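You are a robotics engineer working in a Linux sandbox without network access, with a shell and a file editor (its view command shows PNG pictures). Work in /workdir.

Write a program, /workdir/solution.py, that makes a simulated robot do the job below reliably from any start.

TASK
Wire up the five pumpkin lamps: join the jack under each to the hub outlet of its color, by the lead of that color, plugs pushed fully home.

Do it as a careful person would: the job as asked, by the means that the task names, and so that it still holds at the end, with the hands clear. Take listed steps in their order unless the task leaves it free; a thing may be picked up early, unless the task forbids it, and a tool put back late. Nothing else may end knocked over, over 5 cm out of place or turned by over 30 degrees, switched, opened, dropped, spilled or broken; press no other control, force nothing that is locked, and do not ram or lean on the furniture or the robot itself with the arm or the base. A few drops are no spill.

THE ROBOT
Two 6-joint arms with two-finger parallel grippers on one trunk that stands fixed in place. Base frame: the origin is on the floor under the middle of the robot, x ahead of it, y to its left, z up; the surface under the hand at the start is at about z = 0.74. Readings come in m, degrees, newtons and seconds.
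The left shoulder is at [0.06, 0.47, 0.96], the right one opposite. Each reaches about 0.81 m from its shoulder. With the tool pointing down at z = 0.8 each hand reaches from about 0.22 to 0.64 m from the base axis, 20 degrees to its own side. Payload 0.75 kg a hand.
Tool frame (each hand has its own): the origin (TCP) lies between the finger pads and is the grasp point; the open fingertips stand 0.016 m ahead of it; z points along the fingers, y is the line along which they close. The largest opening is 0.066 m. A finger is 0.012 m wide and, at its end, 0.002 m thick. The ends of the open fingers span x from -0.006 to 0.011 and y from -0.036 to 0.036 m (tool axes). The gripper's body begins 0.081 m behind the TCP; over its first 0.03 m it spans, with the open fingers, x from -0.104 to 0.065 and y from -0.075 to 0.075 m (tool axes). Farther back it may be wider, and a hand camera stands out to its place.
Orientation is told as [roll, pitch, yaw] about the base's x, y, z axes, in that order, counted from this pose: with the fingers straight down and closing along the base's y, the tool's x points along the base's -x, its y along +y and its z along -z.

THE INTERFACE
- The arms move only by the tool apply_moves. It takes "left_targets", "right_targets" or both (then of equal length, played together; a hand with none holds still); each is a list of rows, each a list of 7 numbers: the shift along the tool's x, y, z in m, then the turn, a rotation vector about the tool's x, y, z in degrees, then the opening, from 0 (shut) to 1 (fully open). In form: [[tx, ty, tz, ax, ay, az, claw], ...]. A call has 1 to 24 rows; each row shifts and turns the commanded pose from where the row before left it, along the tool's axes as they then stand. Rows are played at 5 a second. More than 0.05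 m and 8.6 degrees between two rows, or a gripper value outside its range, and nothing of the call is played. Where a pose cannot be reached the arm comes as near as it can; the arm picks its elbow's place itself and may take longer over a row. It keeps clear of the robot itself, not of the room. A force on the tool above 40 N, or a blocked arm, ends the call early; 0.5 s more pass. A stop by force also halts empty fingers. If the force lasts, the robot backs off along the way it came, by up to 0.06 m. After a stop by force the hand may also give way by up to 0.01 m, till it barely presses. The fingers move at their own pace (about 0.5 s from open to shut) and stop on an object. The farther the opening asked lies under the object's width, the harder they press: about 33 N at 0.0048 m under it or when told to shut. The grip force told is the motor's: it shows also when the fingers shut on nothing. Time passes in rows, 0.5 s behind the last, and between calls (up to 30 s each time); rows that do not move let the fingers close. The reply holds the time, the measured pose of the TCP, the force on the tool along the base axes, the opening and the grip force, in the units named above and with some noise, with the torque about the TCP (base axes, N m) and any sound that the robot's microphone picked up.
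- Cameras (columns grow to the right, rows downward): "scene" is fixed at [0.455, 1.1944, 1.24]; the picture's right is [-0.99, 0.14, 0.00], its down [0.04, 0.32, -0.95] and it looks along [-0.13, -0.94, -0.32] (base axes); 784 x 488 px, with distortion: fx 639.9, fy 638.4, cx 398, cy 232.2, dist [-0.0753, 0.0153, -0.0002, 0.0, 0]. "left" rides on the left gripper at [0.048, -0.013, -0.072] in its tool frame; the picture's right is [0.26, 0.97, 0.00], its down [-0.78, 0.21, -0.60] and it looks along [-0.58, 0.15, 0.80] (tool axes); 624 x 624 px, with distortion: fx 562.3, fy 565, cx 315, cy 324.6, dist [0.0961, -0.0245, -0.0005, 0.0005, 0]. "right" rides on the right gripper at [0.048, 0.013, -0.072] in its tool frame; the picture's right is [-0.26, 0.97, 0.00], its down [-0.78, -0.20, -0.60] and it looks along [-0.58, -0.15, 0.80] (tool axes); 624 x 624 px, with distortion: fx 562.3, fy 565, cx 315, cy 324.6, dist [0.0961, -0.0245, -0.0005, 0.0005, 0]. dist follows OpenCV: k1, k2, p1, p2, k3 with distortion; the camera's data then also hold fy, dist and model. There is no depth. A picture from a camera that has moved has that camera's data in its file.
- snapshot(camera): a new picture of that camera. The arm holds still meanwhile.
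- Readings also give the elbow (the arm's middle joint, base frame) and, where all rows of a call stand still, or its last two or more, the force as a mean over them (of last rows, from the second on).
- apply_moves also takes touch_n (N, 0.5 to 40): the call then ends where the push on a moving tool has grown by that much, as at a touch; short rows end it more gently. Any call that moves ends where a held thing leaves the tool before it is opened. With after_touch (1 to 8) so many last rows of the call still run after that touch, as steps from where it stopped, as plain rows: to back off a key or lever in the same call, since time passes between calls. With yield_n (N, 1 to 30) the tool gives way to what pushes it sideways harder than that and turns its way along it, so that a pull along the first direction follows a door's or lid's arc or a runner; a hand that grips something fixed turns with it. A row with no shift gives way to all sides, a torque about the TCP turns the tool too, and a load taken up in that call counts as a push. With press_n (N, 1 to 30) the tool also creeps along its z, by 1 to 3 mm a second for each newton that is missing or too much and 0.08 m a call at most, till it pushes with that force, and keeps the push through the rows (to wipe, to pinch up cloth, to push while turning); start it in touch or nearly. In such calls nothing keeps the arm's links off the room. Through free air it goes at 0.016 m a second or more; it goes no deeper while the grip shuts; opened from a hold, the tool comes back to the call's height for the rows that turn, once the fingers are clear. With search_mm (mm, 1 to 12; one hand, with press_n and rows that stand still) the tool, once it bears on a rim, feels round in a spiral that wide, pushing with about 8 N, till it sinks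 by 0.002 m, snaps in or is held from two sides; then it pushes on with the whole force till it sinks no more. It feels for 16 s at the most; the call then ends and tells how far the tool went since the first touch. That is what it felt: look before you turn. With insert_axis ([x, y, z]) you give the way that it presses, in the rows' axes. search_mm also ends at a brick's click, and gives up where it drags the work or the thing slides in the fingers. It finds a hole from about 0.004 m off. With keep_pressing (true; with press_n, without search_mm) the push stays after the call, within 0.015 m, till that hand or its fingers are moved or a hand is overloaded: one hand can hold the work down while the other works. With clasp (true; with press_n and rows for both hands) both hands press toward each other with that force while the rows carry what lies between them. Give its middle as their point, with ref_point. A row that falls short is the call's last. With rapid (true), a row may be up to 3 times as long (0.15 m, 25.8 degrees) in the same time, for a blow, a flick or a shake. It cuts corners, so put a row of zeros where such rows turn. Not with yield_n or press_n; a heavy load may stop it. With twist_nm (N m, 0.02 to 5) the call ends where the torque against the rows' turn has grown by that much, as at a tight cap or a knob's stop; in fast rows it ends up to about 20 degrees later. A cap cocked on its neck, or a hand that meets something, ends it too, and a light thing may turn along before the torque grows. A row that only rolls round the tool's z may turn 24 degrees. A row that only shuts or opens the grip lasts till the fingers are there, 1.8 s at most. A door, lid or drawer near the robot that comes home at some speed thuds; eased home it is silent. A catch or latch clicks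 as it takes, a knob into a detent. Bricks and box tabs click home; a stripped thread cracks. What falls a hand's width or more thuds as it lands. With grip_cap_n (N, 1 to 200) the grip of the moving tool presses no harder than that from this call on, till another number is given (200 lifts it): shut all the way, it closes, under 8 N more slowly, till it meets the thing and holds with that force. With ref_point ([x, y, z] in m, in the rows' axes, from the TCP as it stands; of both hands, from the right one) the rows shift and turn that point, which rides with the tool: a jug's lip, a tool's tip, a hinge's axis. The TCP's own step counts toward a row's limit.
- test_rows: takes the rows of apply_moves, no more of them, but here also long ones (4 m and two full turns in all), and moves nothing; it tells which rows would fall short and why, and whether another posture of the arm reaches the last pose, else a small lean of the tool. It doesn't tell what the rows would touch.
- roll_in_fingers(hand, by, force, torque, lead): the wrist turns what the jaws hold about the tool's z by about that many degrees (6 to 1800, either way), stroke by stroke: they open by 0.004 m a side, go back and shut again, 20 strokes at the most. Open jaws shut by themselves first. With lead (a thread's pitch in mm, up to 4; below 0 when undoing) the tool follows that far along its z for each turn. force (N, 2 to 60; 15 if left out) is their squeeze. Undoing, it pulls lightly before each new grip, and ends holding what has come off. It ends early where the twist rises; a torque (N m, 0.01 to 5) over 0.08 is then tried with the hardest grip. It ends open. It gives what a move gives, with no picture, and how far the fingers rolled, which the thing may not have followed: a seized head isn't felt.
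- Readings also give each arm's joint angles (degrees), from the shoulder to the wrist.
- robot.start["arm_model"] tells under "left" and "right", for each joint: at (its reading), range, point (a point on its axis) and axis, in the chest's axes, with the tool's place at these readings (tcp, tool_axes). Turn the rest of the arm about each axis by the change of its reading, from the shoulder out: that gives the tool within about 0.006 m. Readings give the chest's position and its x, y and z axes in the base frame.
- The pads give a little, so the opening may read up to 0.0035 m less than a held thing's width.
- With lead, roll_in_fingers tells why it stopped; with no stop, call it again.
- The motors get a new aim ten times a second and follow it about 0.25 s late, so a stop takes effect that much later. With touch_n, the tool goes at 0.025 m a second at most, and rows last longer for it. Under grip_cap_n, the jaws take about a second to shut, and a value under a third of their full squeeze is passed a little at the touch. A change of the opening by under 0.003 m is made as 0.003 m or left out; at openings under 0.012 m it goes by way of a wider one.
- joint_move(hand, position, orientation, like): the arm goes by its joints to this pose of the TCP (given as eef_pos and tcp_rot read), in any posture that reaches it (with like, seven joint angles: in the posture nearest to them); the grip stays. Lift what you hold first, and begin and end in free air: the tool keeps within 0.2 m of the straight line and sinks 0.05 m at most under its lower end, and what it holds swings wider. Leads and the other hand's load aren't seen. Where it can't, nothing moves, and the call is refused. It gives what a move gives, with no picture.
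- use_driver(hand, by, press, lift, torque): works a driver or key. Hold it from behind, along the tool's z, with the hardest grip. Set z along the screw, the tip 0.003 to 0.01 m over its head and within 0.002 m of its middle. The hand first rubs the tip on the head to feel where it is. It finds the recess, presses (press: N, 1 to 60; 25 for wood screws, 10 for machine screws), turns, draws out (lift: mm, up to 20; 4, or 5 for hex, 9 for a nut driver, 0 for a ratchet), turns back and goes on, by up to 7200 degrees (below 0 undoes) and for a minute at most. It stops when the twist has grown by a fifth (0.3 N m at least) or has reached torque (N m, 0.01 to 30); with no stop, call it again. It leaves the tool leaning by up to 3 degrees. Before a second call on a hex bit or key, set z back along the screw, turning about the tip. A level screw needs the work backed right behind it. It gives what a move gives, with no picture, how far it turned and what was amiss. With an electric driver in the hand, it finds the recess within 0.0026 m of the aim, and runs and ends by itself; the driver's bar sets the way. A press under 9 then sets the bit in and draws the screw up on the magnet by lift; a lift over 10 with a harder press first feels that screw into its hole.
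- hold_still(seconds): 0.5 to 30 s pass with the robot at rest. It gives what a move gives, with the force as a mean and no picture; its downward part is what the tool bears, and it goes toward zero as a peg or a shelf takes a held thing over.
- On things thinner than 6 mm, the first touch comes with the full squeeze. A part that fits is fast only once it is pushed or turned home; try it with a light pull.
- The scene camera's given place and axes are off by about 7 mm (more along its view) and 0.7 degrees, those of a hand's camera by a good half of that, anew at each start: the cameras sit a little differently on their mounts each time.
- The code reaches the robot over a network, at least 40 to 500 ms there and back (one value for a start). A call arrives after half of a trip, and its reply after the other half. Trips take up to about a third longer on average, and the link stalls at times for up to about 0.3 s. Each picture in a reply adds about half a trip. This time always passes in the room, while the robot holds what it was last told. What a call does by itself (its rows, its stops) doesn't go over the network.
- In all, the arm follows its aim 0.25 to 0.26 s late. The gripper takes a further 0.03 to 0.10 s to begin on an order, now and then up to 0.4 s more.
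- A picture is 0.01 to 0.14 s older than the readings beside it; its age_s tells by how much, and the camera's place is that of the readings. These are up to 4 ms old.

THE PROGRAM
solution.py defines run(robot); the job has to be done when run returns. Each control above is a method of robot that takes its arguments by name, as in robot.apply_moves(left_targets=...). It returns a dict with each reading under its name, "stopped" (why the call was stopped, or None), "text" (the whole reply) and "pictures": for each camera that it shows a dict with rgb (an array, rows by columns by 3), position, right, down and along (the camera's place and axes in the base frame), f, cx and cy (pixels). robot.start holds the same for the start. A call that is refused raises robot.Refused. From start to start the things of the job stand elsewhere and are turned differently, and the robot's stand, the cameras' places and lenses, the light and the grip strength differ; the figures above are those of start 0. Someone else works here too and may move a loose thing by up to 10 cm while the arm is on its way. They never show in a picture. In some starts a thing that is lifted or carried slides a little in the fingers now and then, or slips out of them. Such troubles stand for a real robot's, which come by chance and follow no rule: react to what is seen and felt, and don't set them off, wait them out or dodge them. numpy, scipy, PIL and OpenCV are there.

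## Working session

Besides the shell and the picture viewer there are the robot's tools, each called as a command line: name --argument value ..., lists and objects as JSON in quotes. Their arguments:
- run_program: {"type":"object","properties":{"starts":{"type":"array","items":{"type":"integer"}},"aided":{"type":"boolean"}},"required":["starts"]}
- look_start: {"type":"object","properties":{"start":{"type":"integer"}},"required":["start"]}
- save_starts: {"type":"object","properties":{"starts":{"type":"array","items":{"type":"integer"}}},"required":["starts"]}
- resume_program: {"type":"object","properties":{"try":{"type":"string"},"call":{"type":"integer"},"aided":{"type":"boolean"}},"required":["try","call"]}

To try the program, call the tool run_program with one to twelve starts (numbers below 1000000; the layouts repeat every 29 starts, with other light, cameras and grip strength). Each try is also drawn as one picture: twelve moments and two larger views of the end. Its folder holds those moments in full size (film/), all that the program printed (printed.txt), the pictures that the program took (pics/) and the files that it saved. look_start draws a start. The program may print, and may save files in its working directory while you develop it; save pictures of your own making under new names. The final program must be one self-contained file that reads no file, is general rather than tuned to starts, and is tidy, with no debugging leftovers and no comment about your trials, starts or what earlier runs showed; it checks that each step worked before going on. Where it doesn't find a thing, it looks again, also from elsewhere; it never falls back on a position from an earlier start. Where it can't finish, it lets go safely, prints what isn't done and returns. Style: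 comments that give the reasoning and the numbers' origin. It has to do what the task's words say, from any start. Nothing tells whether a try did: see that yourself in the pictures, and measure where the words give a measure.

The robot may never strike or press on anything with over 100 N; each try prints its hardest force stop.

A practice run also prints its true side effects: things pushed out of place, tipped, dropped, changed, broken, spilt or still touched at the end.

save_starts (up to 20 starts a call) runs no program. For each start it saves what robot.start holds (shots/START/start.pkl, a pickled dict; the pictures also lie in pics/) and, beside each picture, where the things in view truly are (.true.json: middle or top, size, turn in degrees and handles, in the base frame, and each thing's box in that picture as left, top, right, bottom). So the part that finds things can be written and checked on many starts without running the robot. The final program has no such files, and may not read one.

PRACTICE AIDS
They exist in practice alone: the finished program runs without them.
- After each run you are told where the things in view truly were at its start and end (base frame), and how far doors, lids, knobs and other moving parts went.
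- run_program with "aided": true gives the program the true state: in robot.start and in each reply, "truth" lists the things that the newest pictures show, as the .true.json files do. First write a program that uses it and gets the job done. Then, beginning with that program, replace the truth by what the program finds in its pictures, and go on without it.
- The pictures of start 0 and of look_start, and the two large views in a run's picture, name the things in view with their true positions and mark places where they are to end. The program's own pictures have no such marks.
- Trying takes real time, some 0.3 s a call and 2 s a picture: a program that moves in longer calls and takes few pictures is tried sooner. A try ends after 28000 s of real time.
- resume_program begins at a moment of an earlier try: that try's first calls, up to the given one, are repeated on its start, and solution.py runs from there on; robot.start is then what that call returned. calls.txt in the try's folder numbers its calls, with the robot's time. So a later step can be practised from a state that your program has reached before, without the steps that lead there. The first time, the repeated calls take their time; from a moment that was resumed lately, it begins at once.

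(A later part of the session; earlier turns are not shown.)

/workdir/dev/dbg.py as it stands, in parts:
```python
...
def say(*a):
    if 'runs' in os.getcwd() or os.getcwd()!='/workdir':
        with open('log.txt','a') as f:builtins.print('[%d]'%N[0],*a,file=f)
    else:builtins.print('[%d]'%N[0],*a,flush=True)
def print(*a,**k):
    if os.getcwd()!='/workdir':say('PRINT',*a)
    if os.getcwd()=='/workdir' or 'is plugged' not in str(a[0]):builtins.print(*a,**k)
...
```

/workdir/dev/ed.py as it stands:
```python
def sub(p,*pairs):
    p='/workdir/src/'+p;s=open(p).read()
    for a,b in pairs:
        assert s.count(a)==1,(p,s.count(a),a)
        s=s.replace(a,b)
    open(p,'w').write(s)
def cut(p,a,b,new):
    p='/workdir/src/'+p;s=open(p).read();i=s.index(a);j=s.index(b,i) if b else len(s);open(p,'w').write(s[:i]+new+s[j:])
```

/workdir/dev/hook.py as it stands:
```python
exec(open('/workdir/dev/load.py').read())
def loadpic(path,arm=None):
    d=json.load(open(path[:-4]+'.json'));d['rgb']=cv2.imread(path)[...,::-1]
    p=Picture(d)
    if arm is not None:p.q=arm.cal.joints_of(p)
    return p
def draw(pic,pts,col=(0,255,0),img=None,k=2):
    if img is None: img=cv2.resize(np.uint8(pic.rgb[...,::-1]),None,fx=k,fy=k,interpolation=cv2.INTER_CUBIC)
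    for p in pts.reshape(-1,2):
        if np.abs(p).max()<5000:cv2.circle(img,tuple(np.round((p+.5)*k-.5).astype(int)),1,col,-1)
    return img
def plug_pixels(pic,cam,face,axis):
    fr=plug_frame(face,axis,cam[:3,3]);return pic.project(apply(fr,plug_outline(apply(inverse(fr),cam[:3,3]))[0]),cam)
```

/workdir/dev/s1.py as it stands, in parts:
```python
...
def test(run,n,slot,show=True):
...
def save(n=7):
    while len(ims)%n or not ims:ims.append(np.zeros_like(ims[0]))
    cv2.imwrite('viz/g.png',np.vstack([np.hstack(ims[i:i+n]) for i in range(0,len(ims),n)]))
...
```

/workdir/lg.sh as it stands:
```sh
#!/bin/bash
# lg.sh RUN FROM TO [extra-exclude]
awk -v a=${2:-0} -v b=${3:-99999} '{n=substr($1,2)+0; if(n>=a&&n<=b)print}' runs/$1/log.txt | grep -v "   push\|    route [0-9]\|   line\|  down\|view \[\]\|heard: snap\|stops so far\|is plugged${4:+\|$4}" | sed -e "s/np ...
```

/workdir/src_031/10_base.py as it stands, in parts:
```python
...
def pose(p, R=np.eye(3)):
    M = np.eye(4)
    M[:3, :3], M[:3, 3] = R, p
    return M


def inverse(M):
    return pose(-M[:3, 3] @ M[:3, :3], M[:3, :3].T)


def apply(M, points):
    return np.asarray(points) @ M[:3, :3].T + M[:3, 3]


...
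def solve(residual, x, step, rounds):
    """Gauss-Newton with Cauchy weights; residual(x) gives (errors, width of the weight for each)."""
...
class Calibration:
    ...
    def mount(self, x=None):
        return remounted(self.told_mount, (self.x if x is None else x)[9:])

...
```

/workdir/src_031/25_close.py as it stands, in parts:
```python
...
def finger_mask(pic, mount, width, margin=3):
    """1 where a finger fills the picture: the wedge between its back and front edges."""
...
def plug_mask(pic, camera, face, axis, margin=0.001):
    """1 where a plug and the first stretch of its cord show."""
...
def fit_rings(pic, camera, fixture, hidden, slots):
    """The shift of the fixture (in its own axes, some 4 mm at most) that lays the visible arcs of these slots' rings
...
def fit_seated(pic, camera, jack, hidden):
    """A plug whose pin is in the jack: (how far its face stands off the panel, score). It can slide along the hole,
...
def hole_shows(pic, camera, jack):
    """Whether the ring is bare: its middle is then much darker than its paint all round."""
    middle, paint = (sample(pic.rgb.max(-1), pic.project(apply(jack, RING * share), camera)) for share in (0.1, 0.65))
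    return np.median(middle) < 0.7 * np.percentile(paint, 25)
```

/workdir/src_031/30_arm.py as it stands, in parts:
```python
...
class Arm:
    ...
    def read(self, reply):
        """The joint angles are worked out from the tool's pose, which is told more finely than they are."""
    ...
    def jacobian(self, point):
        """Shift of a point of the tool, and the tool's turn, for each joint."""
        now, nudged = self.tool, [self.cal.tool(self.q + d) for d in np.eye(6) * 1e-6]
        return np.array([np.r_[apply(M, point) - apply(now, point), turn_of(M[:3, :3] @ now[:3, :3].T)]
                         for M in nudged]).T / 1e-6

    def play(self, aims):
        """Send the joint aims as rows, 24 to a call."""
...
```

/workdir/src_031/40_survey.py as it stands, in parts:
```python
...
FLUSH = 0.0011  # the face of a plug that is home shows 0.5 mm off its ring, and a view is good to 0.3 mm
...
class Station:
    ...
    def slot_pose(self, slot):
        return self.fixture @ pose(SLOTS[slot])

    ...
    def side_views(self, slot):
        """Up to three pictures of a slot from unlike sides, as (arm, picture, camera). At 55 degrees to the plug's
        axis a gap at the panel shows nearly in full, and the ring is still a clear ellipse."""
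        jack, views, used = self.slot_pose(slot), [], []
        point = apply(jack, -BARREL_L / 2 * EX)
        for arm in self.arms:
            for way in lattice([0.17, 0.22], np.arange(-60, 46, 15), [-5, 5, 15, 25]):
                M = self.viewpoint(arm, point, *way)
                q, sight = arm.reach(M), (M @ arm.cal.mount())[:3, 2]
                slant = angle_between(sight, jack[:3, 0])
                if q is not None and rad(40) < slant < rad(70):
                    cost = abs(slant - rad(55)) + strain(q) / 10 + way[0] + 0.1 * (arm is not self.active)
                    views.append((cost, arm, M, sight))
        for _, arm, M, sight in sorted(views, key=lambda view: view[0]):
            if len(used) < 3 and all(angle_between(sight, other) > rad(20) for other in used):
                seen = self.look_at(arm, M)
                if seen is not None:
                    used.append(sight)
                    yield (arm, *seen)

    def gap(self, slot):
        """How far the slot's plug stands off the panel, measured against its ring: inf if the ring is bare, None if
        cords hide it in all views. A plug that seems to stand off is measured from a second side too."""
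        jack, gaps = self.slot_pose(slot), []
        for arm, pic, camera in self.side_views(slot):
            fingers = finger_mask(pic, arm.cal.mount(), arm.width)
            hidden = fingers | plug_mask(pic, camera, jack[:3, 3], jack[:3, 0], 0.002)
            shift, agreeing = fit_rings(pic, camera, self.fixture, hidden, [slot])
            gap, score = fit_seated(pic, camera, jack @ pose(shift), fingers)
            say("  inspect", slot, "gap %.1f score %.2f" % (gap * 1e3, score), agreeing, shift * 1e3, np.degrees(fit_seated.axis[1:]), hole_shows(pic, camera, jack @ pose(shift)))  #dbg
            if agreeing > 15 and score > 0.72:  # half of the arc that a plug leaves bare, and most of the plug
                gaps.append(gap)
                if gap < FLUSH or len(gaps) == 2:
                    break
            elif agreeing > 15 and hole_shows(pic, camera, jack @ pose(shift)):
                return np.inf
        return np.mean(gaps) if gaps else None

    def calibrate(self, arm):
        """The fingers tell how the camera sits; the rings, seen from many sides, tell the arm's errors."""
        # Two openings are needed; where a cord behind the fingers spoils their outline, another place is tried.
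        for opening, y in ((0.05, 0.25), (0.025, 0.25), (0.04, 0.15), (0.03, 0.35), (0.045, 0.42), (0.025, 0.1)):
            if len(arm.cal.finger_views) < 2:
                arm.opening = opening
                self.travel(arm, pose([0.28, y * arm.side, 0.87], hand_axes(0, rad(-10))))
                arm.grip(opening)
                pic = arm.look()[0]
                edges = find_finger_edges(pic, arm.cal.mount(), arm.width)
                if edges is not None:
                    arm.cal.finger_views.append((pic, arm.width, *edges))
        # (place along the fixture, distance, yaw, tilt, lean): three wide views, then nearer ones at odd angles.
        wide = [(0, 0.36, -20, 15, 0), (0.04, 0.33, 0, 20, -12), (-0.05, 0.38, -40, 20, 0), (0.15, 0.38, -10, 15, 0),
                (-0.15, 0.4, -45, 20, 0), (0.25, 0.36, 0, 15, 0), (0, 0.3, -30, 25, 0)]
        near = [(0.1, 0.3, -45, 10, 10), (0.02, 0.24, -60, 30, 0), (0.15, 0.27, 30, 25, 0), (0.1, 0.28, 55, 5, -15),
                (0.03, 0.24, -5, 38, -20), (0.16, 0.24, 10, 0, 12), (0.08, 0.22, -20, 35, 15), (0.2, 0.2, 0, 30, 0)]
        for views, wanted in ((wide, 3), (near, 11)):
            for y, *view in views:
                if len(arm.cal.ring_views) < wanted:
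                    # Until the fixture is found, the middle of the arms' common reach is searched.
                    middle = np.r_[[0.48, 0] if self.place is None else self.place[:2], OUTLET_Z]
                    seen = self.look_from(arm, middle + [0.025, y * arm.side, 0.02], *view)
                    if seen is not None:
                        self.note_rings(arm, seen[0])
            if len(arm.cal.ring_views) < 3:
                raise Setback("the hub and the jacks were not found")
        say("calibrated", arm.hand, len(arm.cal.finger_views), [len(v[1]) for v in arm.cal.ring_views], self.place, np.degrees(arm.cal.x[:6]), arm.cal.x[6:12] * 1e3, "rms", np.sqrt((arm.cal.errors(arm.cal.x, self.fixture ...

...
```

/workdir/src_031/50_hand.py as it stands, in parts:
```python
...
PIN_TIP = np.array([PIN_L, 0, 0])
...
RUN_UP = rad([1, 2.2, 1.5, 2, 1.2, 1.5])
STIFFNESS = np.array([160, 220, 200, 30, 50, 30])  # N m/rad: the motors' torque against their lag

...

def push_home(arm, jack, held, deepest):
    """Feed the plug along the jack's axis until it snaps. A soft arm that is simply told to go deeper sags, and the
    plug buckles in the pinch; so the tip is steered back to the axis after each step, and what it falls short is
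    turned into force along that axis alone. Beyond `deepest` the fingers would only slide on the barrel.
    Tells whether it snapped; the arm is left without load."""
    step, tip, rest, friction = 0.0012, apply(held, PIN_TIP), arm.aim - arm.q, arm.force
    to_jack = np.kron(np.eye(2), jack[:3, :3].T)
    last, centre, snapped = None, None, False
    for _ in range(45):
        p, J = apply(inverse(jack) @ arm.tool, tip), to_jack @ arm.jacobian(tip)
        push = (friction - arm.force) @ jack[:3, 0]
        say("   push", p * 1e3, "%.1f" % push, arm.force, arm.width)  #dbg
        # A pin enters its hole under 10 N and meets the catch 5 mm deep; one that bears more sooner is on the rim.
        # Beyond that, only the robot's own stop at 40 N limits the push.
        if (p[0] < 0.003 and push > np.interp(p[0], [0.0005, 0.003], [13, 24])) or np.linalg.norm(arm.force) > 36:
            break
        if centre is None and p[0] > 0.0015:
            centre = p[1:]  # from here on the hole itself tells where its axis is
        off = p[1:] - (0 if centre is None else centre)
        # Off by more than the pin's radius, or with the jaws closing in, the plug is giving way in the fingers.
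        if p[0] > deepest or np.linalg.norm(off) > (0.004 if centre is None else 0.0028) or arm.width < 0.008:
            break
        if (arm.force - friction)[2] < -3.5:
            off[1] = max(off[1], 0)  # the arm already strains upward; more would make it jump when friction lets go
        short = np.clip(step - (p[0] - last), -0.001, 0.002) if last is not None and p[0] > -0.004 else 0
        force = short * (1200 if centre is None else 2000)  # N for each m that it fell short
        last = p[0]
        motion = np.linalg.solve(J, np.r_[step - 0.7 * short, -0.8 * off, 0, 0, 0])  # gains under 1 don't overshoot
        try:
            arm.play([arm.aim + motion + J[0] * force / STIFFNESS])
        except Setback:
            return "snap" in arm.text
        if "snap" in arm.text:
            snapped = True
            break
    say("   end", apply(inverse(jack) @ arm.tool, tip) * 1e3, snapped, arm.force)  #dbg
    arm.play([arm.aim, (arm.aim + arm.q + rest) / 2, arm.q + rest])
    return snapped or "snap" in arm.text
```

```bash
cd /workdir && cat > dev/s4.py <<'E'
exec(open('/workdir/dev/s1.py').read().split("if __name__")[0])
for run,n,s in (('031_start41',663,4),('031_start30',623,1),('030_start22',691,0),('030_start22',697,2),('030_start22',700,2),('030_start22',703,2),('030_start22',727,2),('030_start22',730,2)):test(run,n,s)
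save(4)
E
python3 dev/s4.py; cat runs/03[01]_*/log.txt | grep inspect | python3 -c "
import sys,re,numpy as np
a=np.array([[float(x) for x in re.findall(r'-?\d+\.?\d*',l)][:8] for l in sys.stdin]);n=np.linalg.norm(a[:,5:8],axis=1);print(np.sort(n)[-25:].round(1));print(a[a[:,4]>24,5:8].std(0),a[a[:,4]>24,5:8].mean(0));print(np.sort(a[:,4])[:25])"
```

```text
031_start41 663 4 ang 53 [-3.8  1.8  5.1] 20 gap 0.8 [ 0.4 -1.3] 0.97 False
031_start30 623 1 ang 52 [-6.3  6.2  3.2] 18 gap -1.5 [ 0.2 -0.2] 0.92 False
030_start22 691 0 ang 53 [-1.3  0.7 -0.2] 26 gap -1.5 [0.8 0.2] 0.75 False
030_start22 697 2 ang 52 [ 1.1 -0.8  0.2] 10 gap 5.7 [-1.5 -0. ] 0.72 False
030_start22 700 2 ang 52 [-0.5 -0.1 -0. ] 17 gap 3.4 [-0.6  0.9] 0.84 False
030_start22 703 2 ang 50 [-3.4 -1.   2.4] 17 gap 1.9 [0.9 0. ] 0.75 False
030_start22 727 2 ang 51 [ 5.1 -1.9 -3.6] 8 gap 5.1 [-3.8  1.6] 0.75 False
030_start22 730 2 ang 53 [-4.3  0.6  4.1] 16 gap -0.5 [-3.2  5.2] 0.71 False
[1.7 1.7 1.7 1.8 1.8 1.8 1.9 2.  2.  2.1 2.1 2.1 2.2 2.2 2.3 2.3 2.4 2.8
 3.6 3.9 4.3 6.  6.5 6.6 9.4]
[0.56249965 0.60332343 0.42118772] [-0.32755906 -0.19251969  0.0984252 ]
[ 8.  9. 10. 14. 16. 17. 17. 18. 18. 19. 19. 20. 21. 21. 21. 22. 22. 26.
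 26. 26. 27. 27. 27. 27. 29.]
```

View /workdir/viz/g.png

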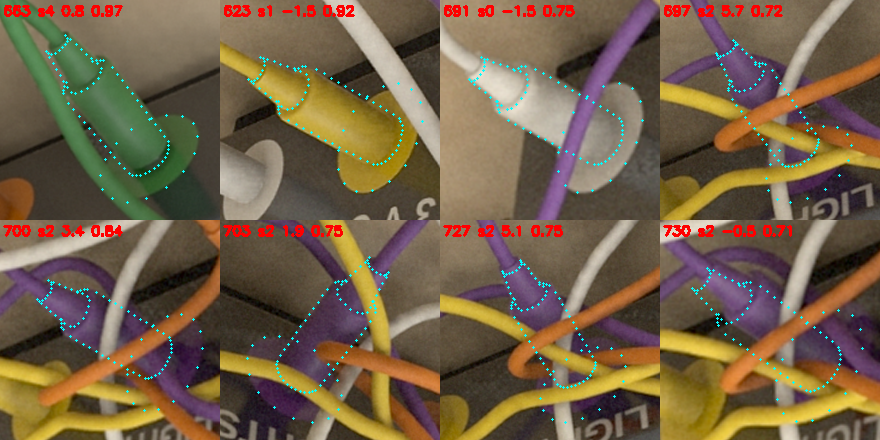

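```bash
cd /workdir && cat > /tmp/e.py <<'E'
import sys; sys.path.insert(0,'/workdir/dev')
from ed import *
cut('50_hand.py','def push_home(',None,'''def push_home(arm, jack, held, deepest):
    """Feed the plug along the jack's axis until it snaps, and on to its stop. A soft arm that is simply told to go
    deeper sags, and the plug buckles in the pinch; so the tip is steered back to the axis after each step, and what
    it falls short is turned into force along that axis alone. Beyond `deepest` the fingers would only slide on the
    barrel. Tells whether it snapped; the arm is left without load."""
    step, tip, rest, friction = 0.0012, apply(held, PIN_TIP), arm.aim - arm.q, arm.force
    to_jack = np.kron(np.eye(2), jack[:3, :3].T)
    last, centre, snapped = None, None, False
    for _ in range(50):
        p, J = apply(inverse(jack) @ arm.tool, tip), to_jack @ arm.jacobian(tip)
        push = (friction - arm.force) @ jack[:3, 0]
        say("   push", p * 1e3, "%.1f" % push, arm.force, arm.width)  #dbg
        if "snap" in arm.text and last is not None:
            snapped, deepest = True, p[0] + 0.0035  # past its catch, a plug has 3 mm to go at most
        elif snapped and push > SEATING_PUSH:
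            break
        # A pin enters its hole under 10 N and meets the catch 5 mm deep; one that bears more sooner is on the rim.
        # Beyond that, only the robot's own stop at 40 N limits the push.
        if (p[0] < 0.003 and push > np.interp(p[0], [0.0005, 0.003], [13, 24])) or np.linalg.norm(arm.force) > 36:
            break
        if centre is None and p[0] > 0.0015:
            centre = p[1:]  # from here on the hole itself tells where its axis is
        off = p[1:] - (0 if centre is None else centre)
        # Off by more than the pin's radius, or with the jaws closing in, the plug is giving way in the fingers.
        if p[0] > deepest or np.linalg.norm(off) > (0.004 if centre is None else 0.0028) or arm.width < 0.008:
            break
        if (arm.force - friction)[2] < -3.5:
            off[1] = max(off[1], 0)  # the arm already strains upward; more would make it jump when friction lets go
        short = np.clip(step - (p[0] - last), -0.001, 0.002) if last is not None and p[0] > -0.004 else 0
        force = short * (1200 if centre is None else 2000)  # N for each m that it fell short
        last = p[0]
        motion = np.linalg.solve(J, np.r_[step - 0.7 * short, -0.8 * off, 0, 0, 0])  # gains under 1 don't overshoot
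        try:
            arm.play([arm.aim + motion + J[0] * force / STIFFNESS])
        except Setback:
            return snapped or "snap" in arm.text
    say("   end", apply(inverse(jack) @ arm.tool, tip) * 1e3, snapped, arm.force)  #dbg
    arm.play([arm.aim, (arm.aim + arm.q + rest) / 2, arm.q + rest])
    return snapped or "snap" in arm.text
''')
sub('50_hand.py',('''STIFFNESS = ''','''SEATING_PUSH = 17  # N: past the catch a pin still rubs with about 10, and the fingers slide from about 20 on
STIFFNESS = '''))
cut('40_survey.py','    def gap(self, slot):','    def calibrate(','''    def gap(self, slot):
        """How far the slot's plug stands off the panel, measured against its ring: inf if the ring is bare, None if
        cords hide it in all views. One clear view shows that a plug is home; else a second side is measured too."""
        jack, gaps = self.slot_pose(slot), []
        for arm, pic, camera in self.side_views(slot):
            fingers = finger_mask(pic, arm.cal.mount(), arm.width)
            hidden = fingers | plug_mask(pic, camera, jack[:3, 3], jack[:3, 0], 0.002)
            shift, agreeing = fit_rings(pic, camera, self.fixture, hidden, [slot])
            gap, score = fit_seated(pic, camera, jack @ pose(shift), fingers)
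            say("  inspect", slot, "gap %.1f score %.2f" % (gap * 1e3, score), agreeing, shift * 1e3, np.degrees(fit_seated.axis[1:]), hole_shows(pic, camera, jack @ pose(shift)))  #dbg
            # A plug leaves 32 of its ring's edge points bare. The calibration is good to a millimetre, so a ring
            # that seems 3 mm off, like a plug that seems sunk into the panel, has been mixed up with a cord.
            if agreeing < 16 or np.linalg.norm(shift) > 0.003:
                continue
            if score > 0.72 and gap > -0.0007:
                gaps.append(gap)
                if len(gaps) == 2 or (gap < FLUSH and agreeing > 24 and score > 0.8):
                    break
            elif score <= 0.72 and hole_shows(pic, camera, jack @ pose(shift)):
                return np.inf
        return np.mean(gaps) if gaps else None

''')
sub('40_survey.py',('Up to three pictures','Up to four pictures'),('len(used) < 3','len(used) < 4'))
E
python3 /tmp/e.py && python3 build.py && grep -h "inspect.*True" runs/0[23]*/log.txt | cut -c1-100 | tail -30
```

```text
[432]   inspect 7 gap 3.3 score 0.43 32 [-1.  -2.2  1. ] [0.2 0.8] True
[234]   inspect 6 gap 3.5 score 0.44 32 [ 2.2  0.7 -2.8] [1.5 0.1] True
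[216]   inspect 6 gap 3.1 score 0.67 30 [ 2.8  1.  -3.7] [0.7 0.9] True
[266]   inspect 6 gap 3.6 score 0.62 31 [ 2.6  1.1 -3.4] [ 2.2 -1.3] True
[629]   inspect 5 gap 0.9 score 0.93 32 [-1.6 -2.   1.3] [ 2.4 -0.5] True
[312]   inspect 8 gap 3.3 score 0.36 32 [ 1.3 -0.9 -1.3] [0.5 3. ] True
[789]   inspect 0 gap 2.8 score 0.47 30 [-0.4  0.2  0.1] [-5.3  6.1] True
[842]   inspect 7 gap 3.0 score 0.44 32 [-1.  -0.3  1.1] [-4.6 -2. ] True
[503]   inspect 7 gap 3.0 score 0.64 31 [-0.6 -1.7  0.9] [-3.1 -4.6] True
[588]   inspect 0 gap 0.4 score 0.85 31 [-0.6 -0.2 -0.1] [-0.5 -0.1] True
[630]   inspect 5 gap 0.7 score 0.96 32 [ 0.6 -1.1  0.8] [0.6 0.4] True
[237]   inspect 6 gap 3.0 score 0.56 31 [-0.1  0.3  0.3] [-2.9  4.9] True
[421]   inspect 7 gap 3.0 score 0.46 31 [-0.6 -1.4  0.3] [0.6 0.4] True
[870]   inspect 5 gap 0.2 score 1.00 31 [-0.6 -1.5  1.4] [1.  0.6] True
[415]   inspect 7 gap 2.8 score 0.41 31 [-1.7 -1.3  0.9] [-1.3 -3. ] True
[295]   inspect 7 gap 2.8 score 0.46 32 [-1.1 -1.4  0.4] [-2.6 -5.6] True
[473]   inspect 3 gap 1.9 score 0.54 31 [-0.9 -0.3  0.6] [4.9 5.8] True
[681]   inspect 1 gap 3.0 score 0.54 31 [-1.6  0.2  0.3] [ 3.3 -1.8] True
[774]   inspect 5 gap 0.2 score 0.99 30 [-0.3 -1.1 -1.3] [1.6 0.6] True
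```

```bash
cd /workdir && cat > /tmp/e.py <<'E'
import sys; sys.path.insert(0,'/workdir/dev')
from ed import *
sub('40_survey.py',('''            # A plug leaves 32 of its ring's edge points bare. The calibration is good to a millimetre, so a ring
            # that seems 3 mm off, like a plug that seems sunk into the panel, has been mixed up with a cord.
            if agreeing < 16 or np.linalg.norm(shift) > 0.003:
''','''            # A plug leaves 32 of its ring's edge points bare. The calibration is good to a millimetre or so, so part
            # of a ring that seems 3 mm off, like a plug that seems sunk into the panel, is mixed up with a cord.
            if agreeing < (16 if np.linalg.norm(shift) < 0.003 else 26):
'''),('agreeing > 24 and','agreeing >= 26 and'))
E
python3 /tmp/e.py && python3 build.py && rm -rf src_031 && cp -r src src_032 && for s in 31 32 35 37; do echo == $s; ./lg.sh 031_start$s 0 9999 | grep -B7 "PRINT Setback" | grep -v "view\|mark\|width" | cut -c1-130; done
```

```text
== 31
[356]   seen w(411.9,-271.3,747.1,-14,-0|0.96) was w(413.3,-272.5,746.0,-14,-0|0.94) white
[363]   held [0.8 0.  1.5] [-0.   0.1 -0.3] bite 6.5 score 0.82 w 0.0107
[367]   held [-0.1  0.1  1.9] [-0.   0.4 -0.5] bite 7.0 score 0.85 w 0.0107
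[367]   rings [ 0.   0.1 -0.4] 87 lean 15 [ 50.9  46.4  69.9 -28.3  35.9  81.3]
[400]    end [11.1  1.7  0.9] False [-26.6  -6.7  -0.2]
[404]   held [-7.8 -0.   2.3] [ 0.  -5.  -0.9] bite 6.6 score 0.86 w 0.0111
[404] PRINT Setback: the plug didn't go into the white jack.
== 32
[242]   seen w(428.6,-125.0,747.4,21,-0|0.96) was w(429.3,-124.8,746.0,21,-0|0.94) white
[249]   held [-1.9  0.3 -0.6] [-0.   0.8 -0. ] bite 4.6 score 0.86 w 0.0107
[253]   held [-2.1  0.2 -0.4] [-0.   0.2 -0. ] bite 4.6 score 0.87 w 0.0107
[253]   rings [ 0.6  0.  -1. ] 73 lean 22 [ 59.6  48.4  68.2 -40.6  34.7  96.9]
[281]   !! ['stopped in row 1 (right hand): the arm was blocked; ']
[284]   held [-5.9  0.2  0.4] [ 0.  -4.3 -0.4] bite 4.7 score 0.86 w 0.0107
[284] PRINT Setback: the plug didn't go into the white jack.
== 35
[398]   held [-1.8 -0.   0.8] [-0.   2.8 -0.9] bite 6.5 score 0.96 w 0.0107
[398]   rings [-0.1 -0.2  0.3] 57 lean 30 [ 67.4  55.4  69.3 -64.4  29.4 125.3]
[426]   !! ['stopped in row 1 (right hand): the arm was blocked; ']
[429]   held [-2.4 -0.1 -0.5] [-0.1  9.8 -0.7] bite 6.7 score 0.93 w 0.0107
[429]   rings [-0.1 -0.5  0.6] 56 lean 30 [ 67.3  55.   70.  -64.7  28.6 125.8]
[457]   !! ['stopped in row 1 (right hand): the arm was blocked; ']
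[460]   held [-4.6  0.  -1.8] [-0.1 18.  -0.8] bite 6.4 score 0.88 w 0.0105
[460] PRINT Setback: the plug didn't go into the orange outlet.
--
[604]   held [-2.3 -0.   1.7] [-0.  -0.4  0.7] bite 6.6 score 0.99 w 0.0107
[604]   rings [ 0.7 -0.2 -0.7] 71 lean 0 [ 64.9  50.1  74.2 -43.4  50.3  90.7]
[613]    end [-1.9 -0.5 -0. ] False [-15.8  10.2  12.7]
[617]   held [-2.2 -0.1  2.4] [-0.  -6.4  0.4] bite 5.9 score 0.97 w 0.0107
[617]   rings [ 0.9 -0.1 -0.7] 62 lean 0 [ 64.6  50.   74.4 -42.9  50.1  90.1]
[664]    end [ 9.6 -2.4  0.7] False [-23.    9.2   2.9]
[668]   held [-11.1  -0.1   1.7] [-0.  -6.9  0.6] bite 6.1 score 0.98 w 0.0110
[668] PRINT Setback: the plug didn't go into the yellow outlet.
== 37
[415] == slot 3 orange outlet (o(254.3,-365.6,746.0,-98,-0|0.86), 'right', ([-0.8,  0. ,  0.6]), 'lean -8', True)
[419]   seen o(254.4,-363.3,744.9,-98,-1|0.95) was o(254.3,-365.6,746.0,-98,-0|0.86) orange
[425]   held [-2.7  0.2 -3.6] [0.  0.2 0.4] bite 1.4 score 0.95 w 0.0110
[425] PRINT Setback: the plug didn't go into the orange outlet.
```

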